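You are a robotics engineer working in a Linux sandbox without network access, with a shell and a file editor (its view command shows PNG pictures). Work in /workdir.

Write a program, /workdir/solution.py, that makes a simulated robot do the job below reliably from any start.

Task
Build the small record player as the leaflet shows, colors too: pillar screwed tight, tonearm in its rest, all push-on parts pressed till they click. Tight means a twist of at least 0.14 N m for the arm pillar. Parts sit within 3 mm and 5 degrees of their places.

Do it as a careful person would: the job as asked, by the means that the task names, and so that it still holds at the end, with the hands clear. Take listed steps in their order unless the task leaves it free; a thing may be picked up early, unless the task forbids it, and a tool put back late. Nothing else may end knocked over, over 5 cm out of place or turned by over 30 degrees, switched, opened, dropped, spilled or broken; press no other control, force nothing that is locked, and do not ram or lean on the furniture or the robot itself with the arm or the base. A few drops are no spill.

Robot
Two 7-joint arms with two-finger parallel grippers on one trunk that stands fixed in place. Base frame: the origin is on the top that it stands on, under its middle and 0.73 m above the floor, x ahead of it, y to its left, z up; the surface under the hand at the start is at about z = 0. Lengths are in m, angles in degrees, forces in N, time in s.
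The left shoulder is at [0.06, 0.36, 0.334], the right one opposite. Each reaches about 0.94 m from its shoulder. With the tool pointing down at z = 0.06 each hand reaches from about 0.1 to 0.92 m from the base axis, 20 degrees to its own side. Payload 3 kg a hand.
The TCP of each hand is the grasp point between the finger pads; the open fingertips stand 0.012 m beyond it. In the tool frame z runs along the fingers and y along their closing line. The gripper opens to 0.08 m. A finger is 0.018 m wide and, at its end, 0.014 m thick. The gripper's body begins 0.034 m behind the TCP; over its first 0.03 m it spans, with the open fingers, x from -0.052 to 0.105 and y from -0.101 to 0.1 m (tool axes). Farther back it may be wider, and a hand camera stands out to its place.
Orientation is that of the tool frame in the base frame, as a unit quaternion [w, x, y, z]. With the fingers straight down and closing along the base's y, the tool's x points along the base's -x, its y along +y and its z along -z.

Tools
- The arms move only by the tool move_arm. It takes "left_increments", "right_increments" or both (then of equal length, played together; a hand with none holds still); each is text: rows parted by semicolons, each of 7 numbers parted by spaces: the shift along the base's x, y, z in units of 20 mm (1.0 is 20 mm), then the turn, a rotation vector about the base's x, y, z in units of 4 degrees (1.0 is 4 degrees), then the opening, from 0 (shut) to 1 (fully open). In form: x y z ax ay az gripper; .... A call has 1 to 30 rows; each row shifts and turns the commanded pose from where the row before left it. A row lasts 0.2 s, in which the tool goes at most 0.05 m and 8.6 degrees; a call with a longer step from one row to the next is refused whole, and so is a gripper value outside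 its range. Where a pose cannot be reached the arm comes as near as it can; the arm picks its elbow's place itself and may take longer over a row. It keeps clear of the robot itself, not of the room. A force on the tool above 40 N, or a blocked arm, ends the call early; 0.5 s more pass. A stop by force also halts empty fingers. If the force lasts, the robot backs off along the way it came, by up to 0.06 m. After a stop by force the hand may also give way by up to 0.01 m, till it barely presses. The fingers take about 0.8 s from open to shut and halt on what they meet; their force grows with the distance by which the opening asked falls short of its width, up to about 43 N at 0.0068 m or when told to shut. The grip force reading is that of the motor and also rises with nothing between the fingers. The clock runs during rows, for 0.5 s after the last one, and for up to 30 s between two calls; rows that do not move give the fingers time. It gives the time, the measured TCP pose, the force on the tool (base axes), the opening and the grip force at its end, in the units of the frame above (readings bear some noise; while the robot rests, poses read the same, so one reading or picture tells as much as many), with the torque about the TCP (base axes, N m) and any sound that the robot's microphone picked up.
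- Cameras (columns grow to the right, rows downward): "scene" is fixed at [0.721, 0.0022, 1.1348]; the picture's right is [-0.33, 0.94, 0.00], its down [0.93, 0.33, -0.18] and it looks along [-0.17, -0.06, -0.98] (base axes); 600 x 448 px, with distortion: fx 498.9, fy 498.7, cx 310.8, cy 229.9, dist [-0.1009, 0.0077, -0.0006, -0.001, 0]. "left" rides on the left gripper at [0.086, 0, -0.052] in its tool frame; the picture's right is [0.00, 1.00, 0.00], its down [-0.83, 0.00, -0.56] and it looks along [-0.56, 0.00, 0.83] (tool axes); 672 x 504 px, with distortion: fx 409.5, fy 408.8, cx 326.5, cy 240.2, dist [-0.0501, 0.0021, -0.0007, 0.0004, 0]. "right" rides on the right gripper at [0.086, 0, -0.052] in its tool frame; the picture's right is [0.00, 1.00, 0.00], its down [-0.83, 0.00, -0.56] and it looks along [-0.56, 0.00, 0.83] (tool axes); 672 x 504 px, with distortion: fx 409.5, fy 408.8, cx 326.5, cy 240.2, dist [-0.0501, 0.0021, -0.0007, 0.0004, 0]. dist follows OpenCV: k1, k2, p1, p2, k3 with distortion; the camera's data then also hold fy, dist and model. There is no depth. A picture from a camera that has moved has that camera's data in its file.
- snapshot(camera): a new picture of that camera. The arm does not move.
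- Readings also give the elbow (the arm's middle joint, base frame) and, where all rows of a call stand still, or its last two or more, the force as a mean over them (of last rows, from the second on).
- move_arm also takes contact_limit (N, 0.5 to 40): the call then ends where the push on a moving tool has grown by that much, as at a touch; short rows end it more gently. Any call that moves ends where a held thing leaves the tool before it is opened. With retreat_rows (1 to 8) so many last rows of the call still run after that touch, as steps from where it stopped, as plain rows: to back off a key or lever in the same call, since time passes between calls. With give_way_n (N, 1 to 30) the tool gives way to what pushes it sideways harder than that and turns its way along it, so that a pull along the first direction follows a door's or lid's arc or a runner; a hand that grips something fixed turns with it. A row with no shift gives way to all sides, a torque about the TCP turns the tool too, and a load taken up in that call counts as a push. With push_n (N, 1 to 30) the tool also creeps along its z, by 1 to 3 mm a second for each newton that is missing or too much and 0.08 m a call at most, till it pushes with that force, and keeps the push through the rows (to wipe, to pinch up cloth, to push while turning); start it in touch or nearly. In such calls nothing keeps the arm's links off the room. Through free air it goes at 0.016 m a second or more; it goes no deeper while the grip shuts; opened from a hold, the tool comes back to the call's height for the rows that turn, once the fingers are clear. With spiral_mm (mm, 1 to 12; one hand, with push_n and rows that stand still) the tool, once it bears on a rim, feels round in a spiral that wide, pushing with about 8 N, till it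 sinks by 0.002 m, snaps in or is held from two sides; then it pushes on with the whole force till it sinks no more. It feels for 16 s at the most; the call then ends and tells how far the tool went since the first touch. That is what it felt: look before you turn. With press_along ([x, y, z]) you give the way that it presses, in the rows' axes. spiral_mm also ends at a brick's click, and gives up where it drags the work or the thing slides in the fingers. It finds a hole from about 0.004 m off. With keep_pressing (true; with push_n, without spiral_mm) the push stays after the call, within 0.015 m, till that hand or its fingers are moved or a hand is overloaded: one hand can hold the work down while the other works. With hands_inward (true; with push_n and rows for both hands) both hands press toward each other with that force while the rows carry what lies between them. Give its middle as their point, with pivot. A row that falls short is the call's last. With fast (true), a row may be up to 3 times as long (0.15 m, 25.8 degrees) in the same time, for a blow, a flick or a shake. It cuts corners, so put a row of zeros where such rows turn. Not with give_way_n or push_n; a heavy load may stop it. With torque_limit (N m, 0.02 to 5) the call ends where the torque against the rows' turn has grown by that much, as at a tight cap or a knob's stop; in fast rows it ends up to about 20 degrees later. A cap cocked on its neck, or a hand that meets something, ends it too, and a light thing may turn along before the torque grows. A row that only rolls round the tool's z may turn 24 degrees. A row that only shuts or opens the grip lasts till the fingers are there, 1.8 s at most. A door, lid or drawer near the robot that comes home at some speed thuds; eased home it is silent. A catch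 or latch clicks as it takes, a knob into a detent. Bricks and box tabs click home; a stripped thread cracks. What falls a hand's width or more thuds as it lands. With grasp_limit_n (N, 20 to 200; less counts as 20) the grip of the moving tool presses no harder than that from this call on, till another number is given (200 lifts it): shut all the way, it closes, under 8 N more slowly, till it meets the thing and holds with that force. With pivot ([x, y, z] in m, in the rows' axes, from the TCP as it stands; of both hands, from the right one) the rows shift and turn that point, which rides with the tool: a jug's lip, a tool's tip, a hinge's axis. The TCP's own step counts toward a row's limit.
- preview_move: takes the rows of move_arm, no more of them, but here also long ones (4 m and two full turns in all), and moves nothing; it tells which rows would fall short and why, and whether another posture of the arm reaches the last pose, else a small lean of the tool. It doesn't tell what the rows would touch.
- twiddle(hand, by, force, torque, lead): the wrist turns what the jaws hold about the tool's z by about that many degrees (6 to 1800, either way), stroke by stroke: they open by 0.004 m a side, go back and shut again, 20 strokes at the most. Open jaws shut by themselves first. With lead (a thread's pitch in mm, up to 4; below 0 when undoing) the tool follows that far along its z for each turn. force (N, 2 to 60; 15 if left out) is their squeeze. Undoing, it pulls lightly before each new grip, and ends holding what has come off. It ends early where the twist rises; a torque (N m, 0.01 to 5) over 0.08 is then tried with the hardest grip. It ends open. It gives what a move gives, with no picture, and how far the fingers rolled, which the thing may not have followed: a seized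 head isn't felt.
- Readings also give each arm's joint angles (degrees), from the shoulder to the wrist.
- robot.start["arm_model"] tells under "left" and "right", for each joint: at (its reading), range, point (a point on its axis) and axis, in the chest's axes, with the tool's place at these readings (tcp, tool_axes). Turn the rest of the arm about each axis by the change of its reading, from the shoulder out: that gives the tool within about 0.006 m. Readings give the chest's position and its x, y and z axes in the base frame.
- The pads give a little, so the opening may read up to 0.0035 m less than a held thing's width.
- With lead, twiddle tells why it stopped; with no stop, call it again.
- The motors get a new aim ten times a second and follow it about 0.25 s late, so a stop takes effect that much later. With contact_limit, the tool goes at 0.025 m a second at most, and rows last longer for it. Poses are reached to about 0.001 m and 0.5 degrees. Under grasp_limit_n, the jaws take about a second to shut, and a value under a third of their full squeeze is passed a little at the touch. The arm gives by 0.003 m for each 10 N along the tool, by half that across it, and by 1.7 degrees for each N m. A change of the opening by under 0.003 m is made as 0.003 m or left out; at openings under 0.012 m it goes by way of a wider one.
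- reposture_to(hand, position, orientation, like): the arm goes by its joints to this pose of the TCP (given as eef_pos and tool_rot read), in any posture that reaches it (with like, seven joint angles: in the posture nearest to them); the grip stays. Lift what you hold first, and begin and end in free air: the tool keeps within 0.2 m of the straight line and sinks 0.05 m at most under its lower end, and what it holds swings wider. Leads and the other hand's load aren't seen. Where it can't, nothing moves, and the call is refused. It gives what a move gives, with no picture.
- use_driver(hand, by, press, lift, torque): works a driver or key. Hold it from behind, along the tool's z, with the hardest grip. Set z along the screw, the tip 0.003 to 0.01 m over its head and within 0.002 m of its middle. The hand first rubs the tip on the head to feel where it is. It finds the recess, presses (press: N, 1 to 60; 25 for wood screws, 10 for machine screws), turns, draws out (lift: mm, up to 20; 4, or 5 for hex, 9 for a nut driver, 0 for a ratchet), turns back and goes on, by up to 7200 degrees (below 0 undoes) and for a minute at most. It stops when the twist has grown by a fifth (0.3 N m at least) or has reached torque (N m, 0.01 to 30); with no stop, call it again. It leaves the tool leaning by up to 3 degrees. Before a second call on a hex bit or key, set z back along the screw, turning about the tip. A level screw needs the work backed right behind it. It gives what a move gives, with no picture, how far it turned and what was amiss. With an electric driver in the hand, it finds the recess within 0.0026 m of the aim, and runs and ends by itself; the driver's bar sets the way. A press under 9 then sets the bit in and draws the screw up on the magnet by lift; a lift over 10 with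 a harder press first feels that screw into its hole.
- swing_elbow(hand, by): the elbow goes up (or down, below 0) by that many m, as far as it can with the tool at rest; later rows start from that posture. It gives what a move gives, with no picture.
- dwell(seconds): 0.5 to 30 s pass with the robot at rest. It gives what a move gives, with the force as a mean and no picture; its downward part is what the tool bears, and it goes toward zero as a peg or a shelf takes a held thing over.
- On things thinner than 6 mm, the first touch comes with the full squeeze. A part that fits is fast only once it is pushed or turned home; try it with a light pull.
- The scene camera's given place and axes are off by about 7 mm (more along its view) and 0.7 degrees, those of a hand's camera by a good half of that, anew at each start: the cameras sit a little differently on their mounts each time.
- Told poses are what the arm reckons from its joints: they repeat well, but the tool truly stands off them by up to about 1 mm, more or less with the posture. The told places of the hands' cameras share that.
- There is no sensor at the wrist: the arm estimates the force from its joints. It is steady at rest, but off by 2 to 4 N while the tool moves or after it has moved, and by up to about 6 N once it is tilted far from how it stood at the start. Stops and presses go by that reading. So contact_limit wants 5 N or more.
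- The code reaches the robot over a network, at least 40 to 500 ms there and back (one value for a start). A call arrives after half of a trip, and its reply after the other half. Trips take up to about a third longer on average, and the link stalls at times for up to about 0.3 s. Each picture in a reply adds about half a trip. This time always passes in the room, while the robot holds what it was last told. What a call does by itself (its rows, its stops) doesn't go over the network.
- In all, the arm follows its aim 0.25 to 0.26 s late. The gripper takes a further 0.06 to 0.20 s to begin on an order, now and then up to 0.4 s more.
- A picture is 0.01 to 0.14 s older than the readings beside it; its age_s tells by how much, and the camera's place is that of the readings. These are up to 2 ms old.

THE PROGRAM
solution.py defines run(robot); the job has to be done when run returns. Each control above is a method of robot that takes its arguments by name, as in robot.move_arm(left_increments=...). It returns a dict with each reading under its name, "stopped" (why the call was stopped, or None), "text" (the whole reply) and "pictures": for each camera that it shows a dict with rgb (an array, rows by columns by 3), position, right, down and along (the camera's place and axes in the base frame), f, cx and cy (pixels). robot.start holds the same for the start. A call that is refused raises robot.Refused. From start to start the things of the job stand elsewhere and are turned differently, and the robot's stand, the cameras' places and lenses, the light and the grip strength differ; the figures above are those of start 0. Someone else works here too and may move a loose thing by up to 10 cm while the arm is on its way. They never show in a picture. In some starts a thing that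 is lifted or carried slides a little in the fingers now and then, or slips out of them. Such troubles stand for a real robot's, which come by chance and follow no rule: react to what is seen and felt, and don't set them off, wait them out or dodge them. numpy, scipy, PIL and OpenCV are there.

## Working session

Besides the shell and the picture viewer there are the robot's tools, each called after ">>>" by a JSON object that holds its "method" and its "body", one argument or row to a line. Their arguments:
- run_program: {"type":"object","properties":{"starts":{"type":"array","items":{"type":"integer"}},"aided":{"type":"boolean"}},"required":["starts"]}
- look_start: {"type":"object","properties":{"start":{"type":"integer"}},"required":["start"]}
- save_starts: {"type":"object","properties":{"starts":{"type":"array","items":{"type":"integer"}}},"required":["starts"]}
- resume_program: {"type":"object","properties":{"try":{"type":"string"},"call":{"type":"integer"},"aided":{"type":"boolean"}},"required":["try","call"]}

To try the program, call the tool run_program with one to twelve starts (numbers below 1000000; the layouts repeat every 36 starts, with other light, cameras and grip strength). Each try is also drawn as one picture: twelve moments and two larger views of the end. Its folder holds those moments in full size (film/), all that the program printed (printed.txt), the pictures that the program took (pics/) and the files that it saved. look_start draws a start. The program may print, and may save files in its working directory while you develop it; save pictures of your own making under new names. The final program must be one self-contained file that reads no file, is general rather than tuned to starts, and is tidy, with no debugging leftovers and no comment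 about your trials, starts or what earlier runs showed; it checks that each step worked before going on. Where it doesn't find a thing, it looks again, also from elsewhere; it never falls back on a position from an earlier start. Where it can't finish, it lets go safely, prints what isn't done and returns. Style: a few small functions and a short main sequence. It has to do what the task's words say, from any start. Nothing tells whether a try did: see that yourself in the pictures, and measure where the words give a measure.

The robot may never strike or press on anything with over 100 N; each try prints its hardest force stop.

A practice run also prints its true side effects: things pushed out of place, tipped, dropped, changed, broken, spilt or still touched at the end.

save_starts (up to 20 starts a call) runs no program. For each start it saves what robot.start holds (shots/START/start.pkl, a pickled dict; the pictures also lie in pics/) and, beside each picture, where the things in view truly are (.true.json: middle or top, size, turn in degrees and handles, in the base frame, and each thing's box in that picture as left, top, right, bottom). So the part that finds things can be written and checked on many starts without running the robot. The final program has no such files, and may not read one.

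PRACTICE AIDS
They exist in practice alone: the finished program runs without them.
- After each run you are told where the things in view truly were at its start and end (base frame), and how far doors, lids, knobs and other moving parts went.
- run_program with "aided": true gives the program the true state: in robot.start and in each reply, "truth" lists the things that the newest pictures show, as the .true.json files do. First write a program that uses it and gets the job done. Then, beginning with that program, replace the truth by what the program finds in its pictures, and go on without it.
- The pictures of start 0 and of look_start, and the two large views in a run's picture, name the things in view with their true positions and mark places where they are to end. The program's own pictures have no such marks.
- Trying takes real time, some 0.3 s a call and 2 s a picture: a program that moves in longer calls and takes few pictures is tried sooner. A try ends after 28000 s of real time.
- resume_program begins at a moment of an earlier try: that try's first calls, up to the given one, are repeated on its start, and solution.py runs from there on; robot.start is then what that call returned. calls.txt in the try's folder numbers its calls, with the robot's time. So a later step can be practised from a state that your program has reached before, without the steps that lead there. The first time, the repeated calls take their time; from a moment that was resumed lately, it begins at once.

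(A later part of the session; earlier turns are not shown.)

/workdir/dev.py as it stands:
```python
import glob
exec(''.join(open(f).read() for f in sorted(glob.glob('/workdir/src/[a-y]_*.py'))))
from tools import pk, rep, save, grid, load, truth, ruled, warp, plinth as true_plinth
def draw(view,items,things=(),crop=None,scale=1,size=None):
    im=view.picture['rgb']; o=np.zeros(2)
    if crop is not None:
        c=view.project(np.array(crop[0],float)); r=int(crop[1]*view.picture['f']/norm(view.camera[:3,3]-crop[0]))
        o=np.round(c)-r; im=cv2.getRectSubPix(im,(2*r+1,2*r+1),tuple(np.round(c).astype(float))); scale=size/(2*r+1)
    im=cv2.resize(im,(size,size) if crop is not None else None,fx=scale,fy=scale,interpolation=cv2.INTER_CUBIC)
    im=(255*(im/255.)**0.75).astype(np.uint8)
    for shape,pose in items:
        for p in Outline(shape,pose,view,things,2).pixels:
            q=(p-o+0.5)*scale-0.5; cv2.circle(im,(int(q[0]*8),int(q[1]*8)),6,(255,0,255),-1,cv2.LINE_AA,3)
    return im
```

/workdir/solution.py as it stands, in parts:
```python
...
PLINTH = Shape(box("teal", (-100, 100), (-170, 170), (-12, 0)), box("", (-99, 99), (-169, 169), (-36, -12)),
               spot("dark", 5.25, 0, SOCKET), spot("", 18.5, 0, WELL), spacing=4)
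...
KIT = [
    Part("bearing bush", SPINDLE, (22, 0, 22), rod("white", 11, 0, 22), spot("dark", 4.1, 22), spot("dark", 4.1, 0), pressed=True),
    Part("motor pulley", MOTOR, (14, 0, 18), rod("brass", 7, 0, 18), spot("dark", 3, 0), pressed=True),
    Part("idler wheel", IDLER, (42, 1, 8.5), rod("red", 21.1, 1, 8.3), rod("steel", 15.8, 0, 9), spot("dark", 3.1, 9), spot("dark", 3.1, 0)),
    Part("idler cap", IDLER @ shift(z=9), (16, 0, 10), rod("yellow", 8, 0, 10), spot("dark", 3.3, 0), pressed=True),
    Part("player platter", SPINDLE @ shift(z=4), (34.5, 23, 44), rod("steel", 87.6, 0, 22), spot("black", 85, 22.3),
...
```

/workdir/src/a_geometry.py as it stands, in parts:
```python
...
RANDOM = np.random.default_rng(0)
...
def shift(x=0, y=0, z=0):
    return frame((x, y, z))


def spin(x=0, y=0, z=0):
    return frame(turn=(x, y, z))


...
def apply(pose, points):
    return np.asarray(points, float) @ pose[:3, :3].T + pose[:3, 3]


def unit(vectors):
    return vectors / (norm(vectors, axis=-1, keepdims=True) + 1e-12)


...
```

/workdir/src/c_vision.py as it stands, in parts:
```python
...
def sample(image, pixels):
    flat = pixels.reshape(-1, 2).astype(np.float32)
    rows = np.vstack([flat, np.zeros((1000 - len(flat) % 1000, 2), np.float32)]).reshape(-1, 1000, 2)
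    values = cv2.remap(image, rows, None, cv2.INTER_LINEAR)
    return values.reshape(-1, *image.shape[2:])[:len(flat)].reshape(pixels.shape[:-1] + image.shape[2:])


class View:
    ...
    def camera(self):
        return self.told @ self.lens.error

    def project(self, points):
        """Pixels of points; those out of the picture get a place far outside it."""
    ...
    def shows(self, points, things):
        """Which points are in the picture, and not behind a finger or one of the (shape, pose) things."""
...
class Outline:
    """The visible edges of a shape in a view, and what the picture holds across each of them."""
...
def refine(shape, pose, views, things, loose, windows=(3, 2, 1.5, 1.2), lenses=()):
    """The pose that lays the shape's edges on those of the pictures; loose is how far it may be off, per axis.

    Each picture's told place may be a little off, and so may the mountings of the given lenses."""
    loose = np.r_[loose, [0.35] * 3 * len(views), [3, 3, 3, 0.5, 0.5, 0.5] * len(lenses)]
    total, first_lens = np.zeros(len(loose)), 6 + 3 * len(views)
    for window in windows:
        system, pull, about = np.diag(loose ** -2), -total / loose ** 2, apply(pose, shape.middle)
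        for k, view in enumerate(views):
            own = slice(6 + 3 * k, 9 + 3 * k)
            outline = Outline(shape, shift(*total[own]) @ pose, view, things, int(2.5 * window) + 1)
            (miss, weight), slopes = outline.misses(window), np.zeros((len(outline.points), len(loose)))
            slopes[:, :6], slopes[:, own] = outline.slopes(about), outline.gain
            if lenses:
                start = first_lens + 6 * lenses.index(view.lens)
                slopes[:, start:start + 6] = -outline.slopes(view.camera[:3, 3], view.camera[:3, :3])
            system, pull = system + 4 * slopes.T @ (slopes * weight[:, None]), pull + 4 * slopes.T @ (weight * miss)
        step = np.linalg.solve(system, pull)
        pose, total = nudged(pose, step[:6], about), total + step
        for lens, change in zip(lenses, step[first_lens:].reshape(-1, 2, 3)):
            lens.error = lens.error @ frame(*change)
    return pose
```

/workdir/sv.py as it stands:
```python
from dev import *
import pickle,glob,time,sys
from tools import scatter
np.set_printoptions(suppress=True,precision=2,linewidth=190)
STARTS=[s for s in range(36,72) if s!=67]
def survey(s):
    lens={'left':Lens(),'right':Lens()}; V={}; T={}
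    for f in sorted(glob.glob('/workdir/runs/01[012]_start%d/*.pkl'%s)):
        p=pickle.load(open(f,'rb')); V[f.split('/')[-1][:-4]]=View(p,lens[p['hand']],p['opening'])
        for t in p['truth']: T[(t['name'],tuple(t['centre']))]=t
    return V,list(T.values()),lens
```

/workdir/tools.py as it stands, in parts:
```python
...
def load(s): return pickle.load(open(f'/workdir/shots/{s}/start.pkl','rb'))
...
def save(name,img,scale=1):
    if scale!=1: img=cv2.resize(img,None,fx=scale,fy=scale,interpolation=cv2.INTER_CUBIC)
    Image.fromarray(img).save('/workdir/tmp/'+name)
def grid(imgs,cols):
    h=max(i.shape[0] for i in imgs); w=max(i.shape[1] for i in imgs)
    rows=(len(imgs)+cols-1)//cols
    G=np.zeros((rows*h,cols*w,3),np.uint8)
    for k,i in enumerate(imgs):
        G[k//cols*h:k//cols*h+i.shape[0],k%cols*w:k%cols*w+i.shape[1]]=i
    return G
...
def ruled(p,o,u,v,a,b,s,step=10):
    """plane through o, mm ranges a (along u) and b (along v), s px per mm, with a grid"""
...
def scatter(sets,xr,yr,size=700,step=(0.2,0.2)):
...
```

```bash
cd /workdir && sed -i 's/\[3, 3, 3, 0.5, 0.5, 0.5\]/[3, 3, 5, 0.5, 0.5, 0.5]/' src/c_vision.py && cat >> sv.py <<'E'
def calibrated(s):
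    V,T,lens=survey(s); B,e=pickle.load(open('/workdir/tmp/cal%d.pkl'%s,'rb'))
    for k in lens: lens[k].error=e[k]
    return V,T,lens,B
def rl(v,T,axes,a,b,s,step=5):
    c=v.camera; p=dict(v.picture,position=c[:3,3]/1000,right=c[:3,0],down=c[:3,1],along=c[:3,2])
    im=ruled(p,T[:3,3]/1000,T[:3,axes[0]],T[:3,axes[1]],a,b,s,step)
    return (255*(im/255.)**0.7).astype(np.uint8)
E
rm -f tmp/*.png; python3 - <<'E'
from sv import *
V,T,lens,B=calibrated(37)
F=B@shift(z=-36); J=B@shift(z=-22)
ims=[rl(V['s3_left'],F,(1,0),(280,440),(-200,-80),3.5,10),rl(V['s1_left'],J,(1,0),(280,440),(-200,-80),3.5,10),rl(V['s2_left'],F,(1,0),(300,460),(120,240),3.5,10),rl(V['s2_right'],F,(1,0),(-460,-300),(120,240),3.5,10)]
F=B@shift(z=-45)
ims+=[rl(V['o_left'],F,(1,0),(0,400),(-450,-150),1.4,50),rl(V['o_right'],F,(1,0),(-300,100),(-450,-150),1.4,50)]
save('a.png',grid(ims,3))
for s in STARTS:
    for t in survey(s)[1]:
        if 'leaflet' in t['name'] and 'carton' not in t['name']: print(s,t)
print({t['name']:t['size'] for t in T})
E
```

```text
41 {'name': 'small record player leaflet', 'centre': [0.255, -0.188, 0.133], 'size': [0.42, 0.193, 0.265], 'yaw': 91.0, 'tilt': 0, 'foot_top_z': [0.0, 0.265]}
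63 {'name': 'small record player leaflet', 'centre': [0.261, 0.168, 0.133], 'size': [0.42, 0.193, 0.265], 'yaw': 88.0, 'tilt': 0, 'foot_top_z': [0.0, 0.265]}
69 {'name': 'small record player leaflet', 'centre': [0.237, -0.088, 0.133], 'size': [0.42, 0.193, 0.265], 'yaw': 103.0, 'tilt': 0, 'foot_top_z': [0.0, 0.265]}
{'idler wheel': [0.042, 0.042, 0.009], 'bearing bush': [0.022, 0.021, 0.022], 'player platter': [0.177, 0.177, 0.044], 'record weight': [0.046, 0.046, 0.018], 'kit tonearm': [0.02, 0.17, 0.021], 'counterweight': [0.019, 0.018, 0.013], 'speaker unit': [0.05, 0.05, 0.026], 'motor pulley': [0.014, 0.014, 0.018], 'idler cap': [0.016, 0.016, 0.01], 'arm pillar': [0.027, 0.027, 0.055], 'pivot cap': [0.016, 0.016, 0.013], 'speaker grille': [0.058, 0.058, 0.018], 'ribbed knob': [0.024, 0.024, 0.02], 'player plinth': [0.34, 0.2, 0.098], 'brown project board': [0.8, 0.37, 0.023], 'arm rest': [0.019, 0.016, 0.056], 'address label': [0.076, 0.114, 0.0], 'toy fish': [0.074, 0.034, 0.022], 'label feeder': [0.12, 0.118, 0.075]}
```

View /workdir/tmp/a.png

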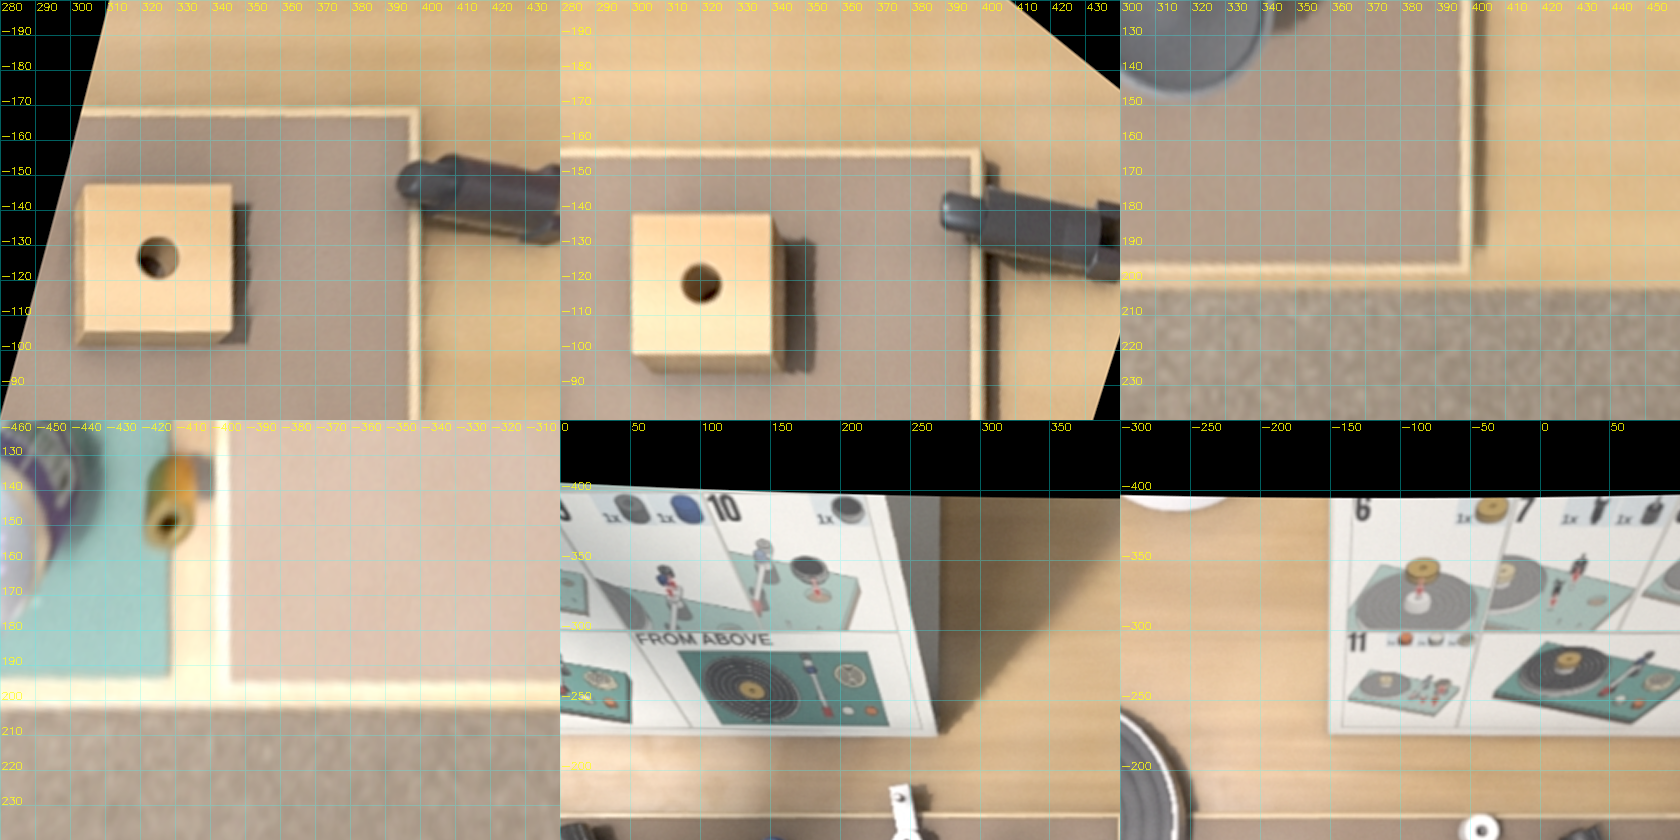

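```bash
cd /workdir && rm -f tmp/*.png; cat > t_col.py <<'E'
from sv import *
K={p.name:p for p in KIT}
S={}
def add(k,f): S.setdefault(k,[]).append(f)
for s in STARTS:
    V,T,lens,B=calibrated(s); things=[(PLINTH,B)]
    pts=apply(B,np.c_[RANDOM.uniform(-165,190,3000),RANDOM.uniform(-390,390,3000),np.full(3000,-36)])
    ref={}
    for h,l in lens.items():
        per=[sample(v.logs,v.project(pts[v.shows(pts,things)])) for v in V.values() if v.lens is l]; L=np.vstack(per)
        ref[l]=np.r_[np.median(L[:,0]-L[:,1])-.22,np.median(L[:,2]-L[:,1])+.18,np.percentile(L.mean(1),70)]
        if s<42: print(s,h,ref[l],np.array([np.percentile(p.mean(1),70) for p in per]))
    def feat(v,p):
        L=sample(v.logs,v.project(p)); return np.c_[L[:,0]-L[:,1],L[:,2]-L[:,1],L.mean(1)]-ref[v.lens]
    for v in V.values():
        for k,(xs,ys,z) in {'board':((-165,190),(-390,390),-36),'wood':((-60,190),(410,600),-45),'mat':((-10,190),(-440,-420),-44),'teal':((-95,95),(-165,165),0)}.items():
            p=apply(B,np.c_[RANDOM.uniform(*xs,30),RANDOM.uniform(*ys,30),np.full(30,z)])
            if k!='teal': p=p[np.min([norm(p[:,:2]-np.array(t['centre'][:2])*1000,axis=1)-max(t['size'])*500-30 for t in T if max(t['size'])<.2],0)>0]
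            p=p[v.shows(p,things)]
            if len(p): add(k,feat(v,p))
    for t in T:
        name=t['name']; c=np.array(t['centre'])*1000
        part=K.get(name) or (K['white knob'] if 'knob' in name else None)
        if not part: continue
        if t['tilt']==0 and 'tonearm' not in name: poses=[shift(*c)@shift(*-part.shape.middle)]
        elif t['tilt']==90: poses=[shift(*c)@spin(z=t['yaw']+a)@spin(y=90)@shift(*-part.shape.middle) for a in(90,-90)]
        elif 'tonearm' in name: poses=[shift(*c)@spin(z=t['yaw']+a)@shift(*-part.shape.middle) for a in(90,-90)]
        else: continue
        def sc(P):
            O=[Outline(part.shape,P,v,things,2) for v in V.values()]; return sum((o.match.max(1)*o.weight).sum() for o in O if len(o.points))
        P=max(poses,key=sc); got={}
        for v in V.values():
            if norm(v.camera[:3,3]-c)>420: continue
            p,n=part.shape.skin.transpose(1,0,2); p=apply(P,p); n=n@P[:3,:3].T
            ok=v.shows(p,things+[(part.shape,P)])&((unit(v.camera[:3,3]-p)*n).sum(1)>0.3)
            o=Outline(part.shape,P,v,things,1)
            if ok.sum()<5 or len(o.points)<5: continue
            ok[ok]=norm(v.project(p[ok])[:,None]-o.pixels,axis=2).min(1)>3
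            for col in set(part.shape.colours[ok]):
                f=feat(v,p[ok&(part.shape.colours==col)]); got.setdefault(col,[]).append(f[RANDOM.choice(len(f),12)])
        for col,f in got.items():
            f=np.vstack(f)
            if 'knob' in name: name='orange knob' if np.median(f[:,0])>.3 else 'white knob'
            add(name+':'+col,f)
S={k:np.vstack(v) for k,v in S.items()}; pickle.dump(S,open('tmp/colours.pkl','wb'))
E
python3 t_col.py; python3 - <<'E'
from sv import *
S=pickle.load(open('tmp/colours.pkl','rb')); ims=[]
fl=[(S[k][::8],c) for k,c in(('board',(150,110,80)),('wood',(255,190,90)),('mat',(120,200,120)),('teal',(120,210,210)))]
for k in sorted(S):
    f=S[k]; print('%-24s'%k,len(f),np.percentile(f,5,0),np.median(f,0),np.percentile(f,95,0))
    if ':' in k and 'dark' not in k:
        f=f[RANDOM.choice(len(f),1500)]
        a=scatter([(p[:,:2],c,1) for p,c in fl]+[(f[:,:2],(0,0,200),0)],(-.7,1.4),(-1.7,.9),280,(.5,.5)); cv2.putText(a,k,(30,14),0,.5,(200,0,0))
        b=scatter([(p[:,[2,1]],c,1) for p,c in fl]+[(f[:,[2,1]],(0,0,200),0)],(-2.2,1.2),(-1.7,.9),280,(.5,.5)); ims+=[a,b]
save('a.png',grid(ims,6))
E
```

```text
36 left [-0.05  0.01  4.92] [4.98 5.09 5.11 4.78 4.8  4.89 4.92 4.87 4.94]
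36 right [-0.07  0.02  5.08] [5.23 5.   4.92 5.2  5.01 4.47 5.08 5.13 5.2 ]
37 left [-0.05  0.02  5.  ] [5.01 5.24 5.08 4.83 4.92 5.   5.07 4.93 4.91]
37 right [-0.04  0.03  5.02] [5.17 5.05 4.9  5.02 4.96 4.78 5.06 5.11 5.  ]
38 left [ 0.   -0.05  4.87] [4.87 5.05 5.02 4.92 4.8  4.85 4.84 4.78 4.84]
38 right [-0.05 -0.    5.03] [5.08 4.99 4.96 5.06 5.01 4.62 5.04 5.05 5.19]
39 left [-0.04  0.03  4.91] [4.93 4.98 4.95 4.79 4.87 4.88 4.9  4.94 4.94]
39 right [-0.05  0.07  4.88] [5.02 4.86 4.72 4.92 4.78 4.28 4.91 4.95 5.08]
40 left [-0.01 -0.    4.83] [4.76 4.92 5.   4.73 4.69 4.78 4.88 4.85 4.8 ]
40 right [-0.03  0.02  5.01] [5.17 5.02 4.81 4.98 4.98 4.58 5.05 5.07 5.09]
41 left [-0.02 -0.04  4.87] [4.94 4.9  4.96 4.78 4.84 4.77 4.89 4.85 4.84]
41 right [-0.05  0.01  5.08] [5.16 5.02 5.   5.1  5.11 4.64 5.04 5.15 5.13]
arm pillar:black         2448 [ 0.04 -0.21 -1.59] [ 0.1  -0.04 -0.79] [ 0.24  0.02 -0.  ]
arm pillar:dark          60 [-0.02 -0.18 -2.78] [ 0.21 -0.15 -0.87] [ 0.23 -0.09 -0.25]
arm pillar:steel         1668 [ 0.03 -0.23 -1.46] [ 0.13 -0.07 -0.17] [0.25 0.01 0.46]
arm rest:black           1056 [ 0.04 -0.09 -1.28] [ 0.07 -0.   -0.78] [ 0.16  0.02 -0.15]
bearing bush:dark        1560 [ 0.05 -0.08 -0.98] [ 0.07 -0.05 -0.42] [ 0.1  -0.03  0.09]
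bearing bush:white       2172 [ 0.03 -0.15 -0.7 ] [ 0.11 -0.08 -0.08] [0.17 0.01 0.64]
board                    2470 [ 0.2  -0.24 -1.08] [ 0.22 -0.18 -0.02] [ 0.26 -0.16  0.19]
counterweight:dark       516 [ 0.03 -0.27 -3.11] [ 0.16 -0.08 -2.2 ] [ 0.32  0.04 -0.67]
counterweight:steel      1296 [ 0.03 -0.39 -1.32] [ 0.12 -0.06 -0.71] [0.29 0.03 0.  ]
idler cap:yellow         1896 [ 0.02 -1.2  -0.93] [ 0.07 -0.59  0.39] [ 0.33 -0.15  0.54]
idler wheel:dark         360 [ 0.08 -0.25 -2.11] [ 0.22 -0.13 -0.75] [ 0.27 -0.02  0.08]
idler wheel:red          1836 [ 0.36 -0.28 -1.34] [ 0.69 -0.16 -0.06] [ 0.9  -0.05  0.17]
idler wheel:steel        2136 [ 0.02 -0.07 -0.3 ] [ 0.06 -0.01  0.29] [0.1  0.03 0.67]
kit tonearm:red          2784 [ 0.32 -0.19 -2.03] [ 0.98 -0.03 -0.64] [1.28 0.01 0.43]
kit tonearm:steel        3192 [ 0.03 -0.2  -0.93] [ 0.07 -0.04 -0.  ] [0.23 0.01 0.59]
mat                      2334 [-0.28 -0.12 -0.48] [-0.24 -0.11 -0.03] [-0.14 -0.08  0.13]
motor pulley:brass       1776 [ 0.08 -0.92 -0.87] [ 0.26 -0.66 -0.22] [ 0.39 -0.19  0.49]
orange knob:white        1884 [ 0.35 -1.04 -1.38] [ 0.65 -0.77 -0.39] [ 0.77 -0.38  0.27]
pivot cap:blue           1824 [-0.34  0.23 -1.24] [-0.22  0.44 -0.26] [0.01 0.5  0.19]
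player platter:black     1812 [ 0.05 -0.03 -1.47] [ 0.06  0.01 -0.47] [ 0.09  0.03 -0.16]
player platter:dark      444 [ 0.05 -0.05 -1.06] [ 0.08  0.   -0.61] [ 0.12  0.03 -0.24]
player platter:steel     1980 [ 0.05 -0.17 -1.47] [ 0.07  0.01 -0.46] [ 0.22  0.03 -0.04]
record weight:brass      1752 [ 0.05 -0.99 -0.99] [ 0.27 -0.72 -0.2 ] [ 0.48 -0.01  0.55]
record weight:dark       372 [ 0.26 -1.66 -2.48] [ 0.45 -1.03 -1.16] [ 0.69 -0.21 -0.36]
speaker grille:cream     900 [ 0.03 -0.18 -0.26] [ 0.06 -0.09  0.36] [ 0.14 -0.03  0.62]
speaker unit:black       936 [ 0.04 -0.01 -0.69] [ 0.06  0.01 -0.54] [ 0.07  0.03 -0.4 ]
speaker unit:steel       936 [ 0.04 -0.2  -0.67] [ 0.06  0.01 -0.53] [ 0.23  0.03 -0.34]
teal                     11426 [-0.36 -0.08 -0.7 ] [-0.29 -0.03  0.3 ] [0.02 0.01 0.6 ]
white knob:white         3000 [ 0.01 -0.12 -0.9 ] [ 0.07 -0.04  0.13] [0.15 0.03 0.68]
wood                     3178 [ 0.17 -0.45 -0.25] [ 0.28 -0.4   0.12] [ 0.3  -0.15  0.36]
```

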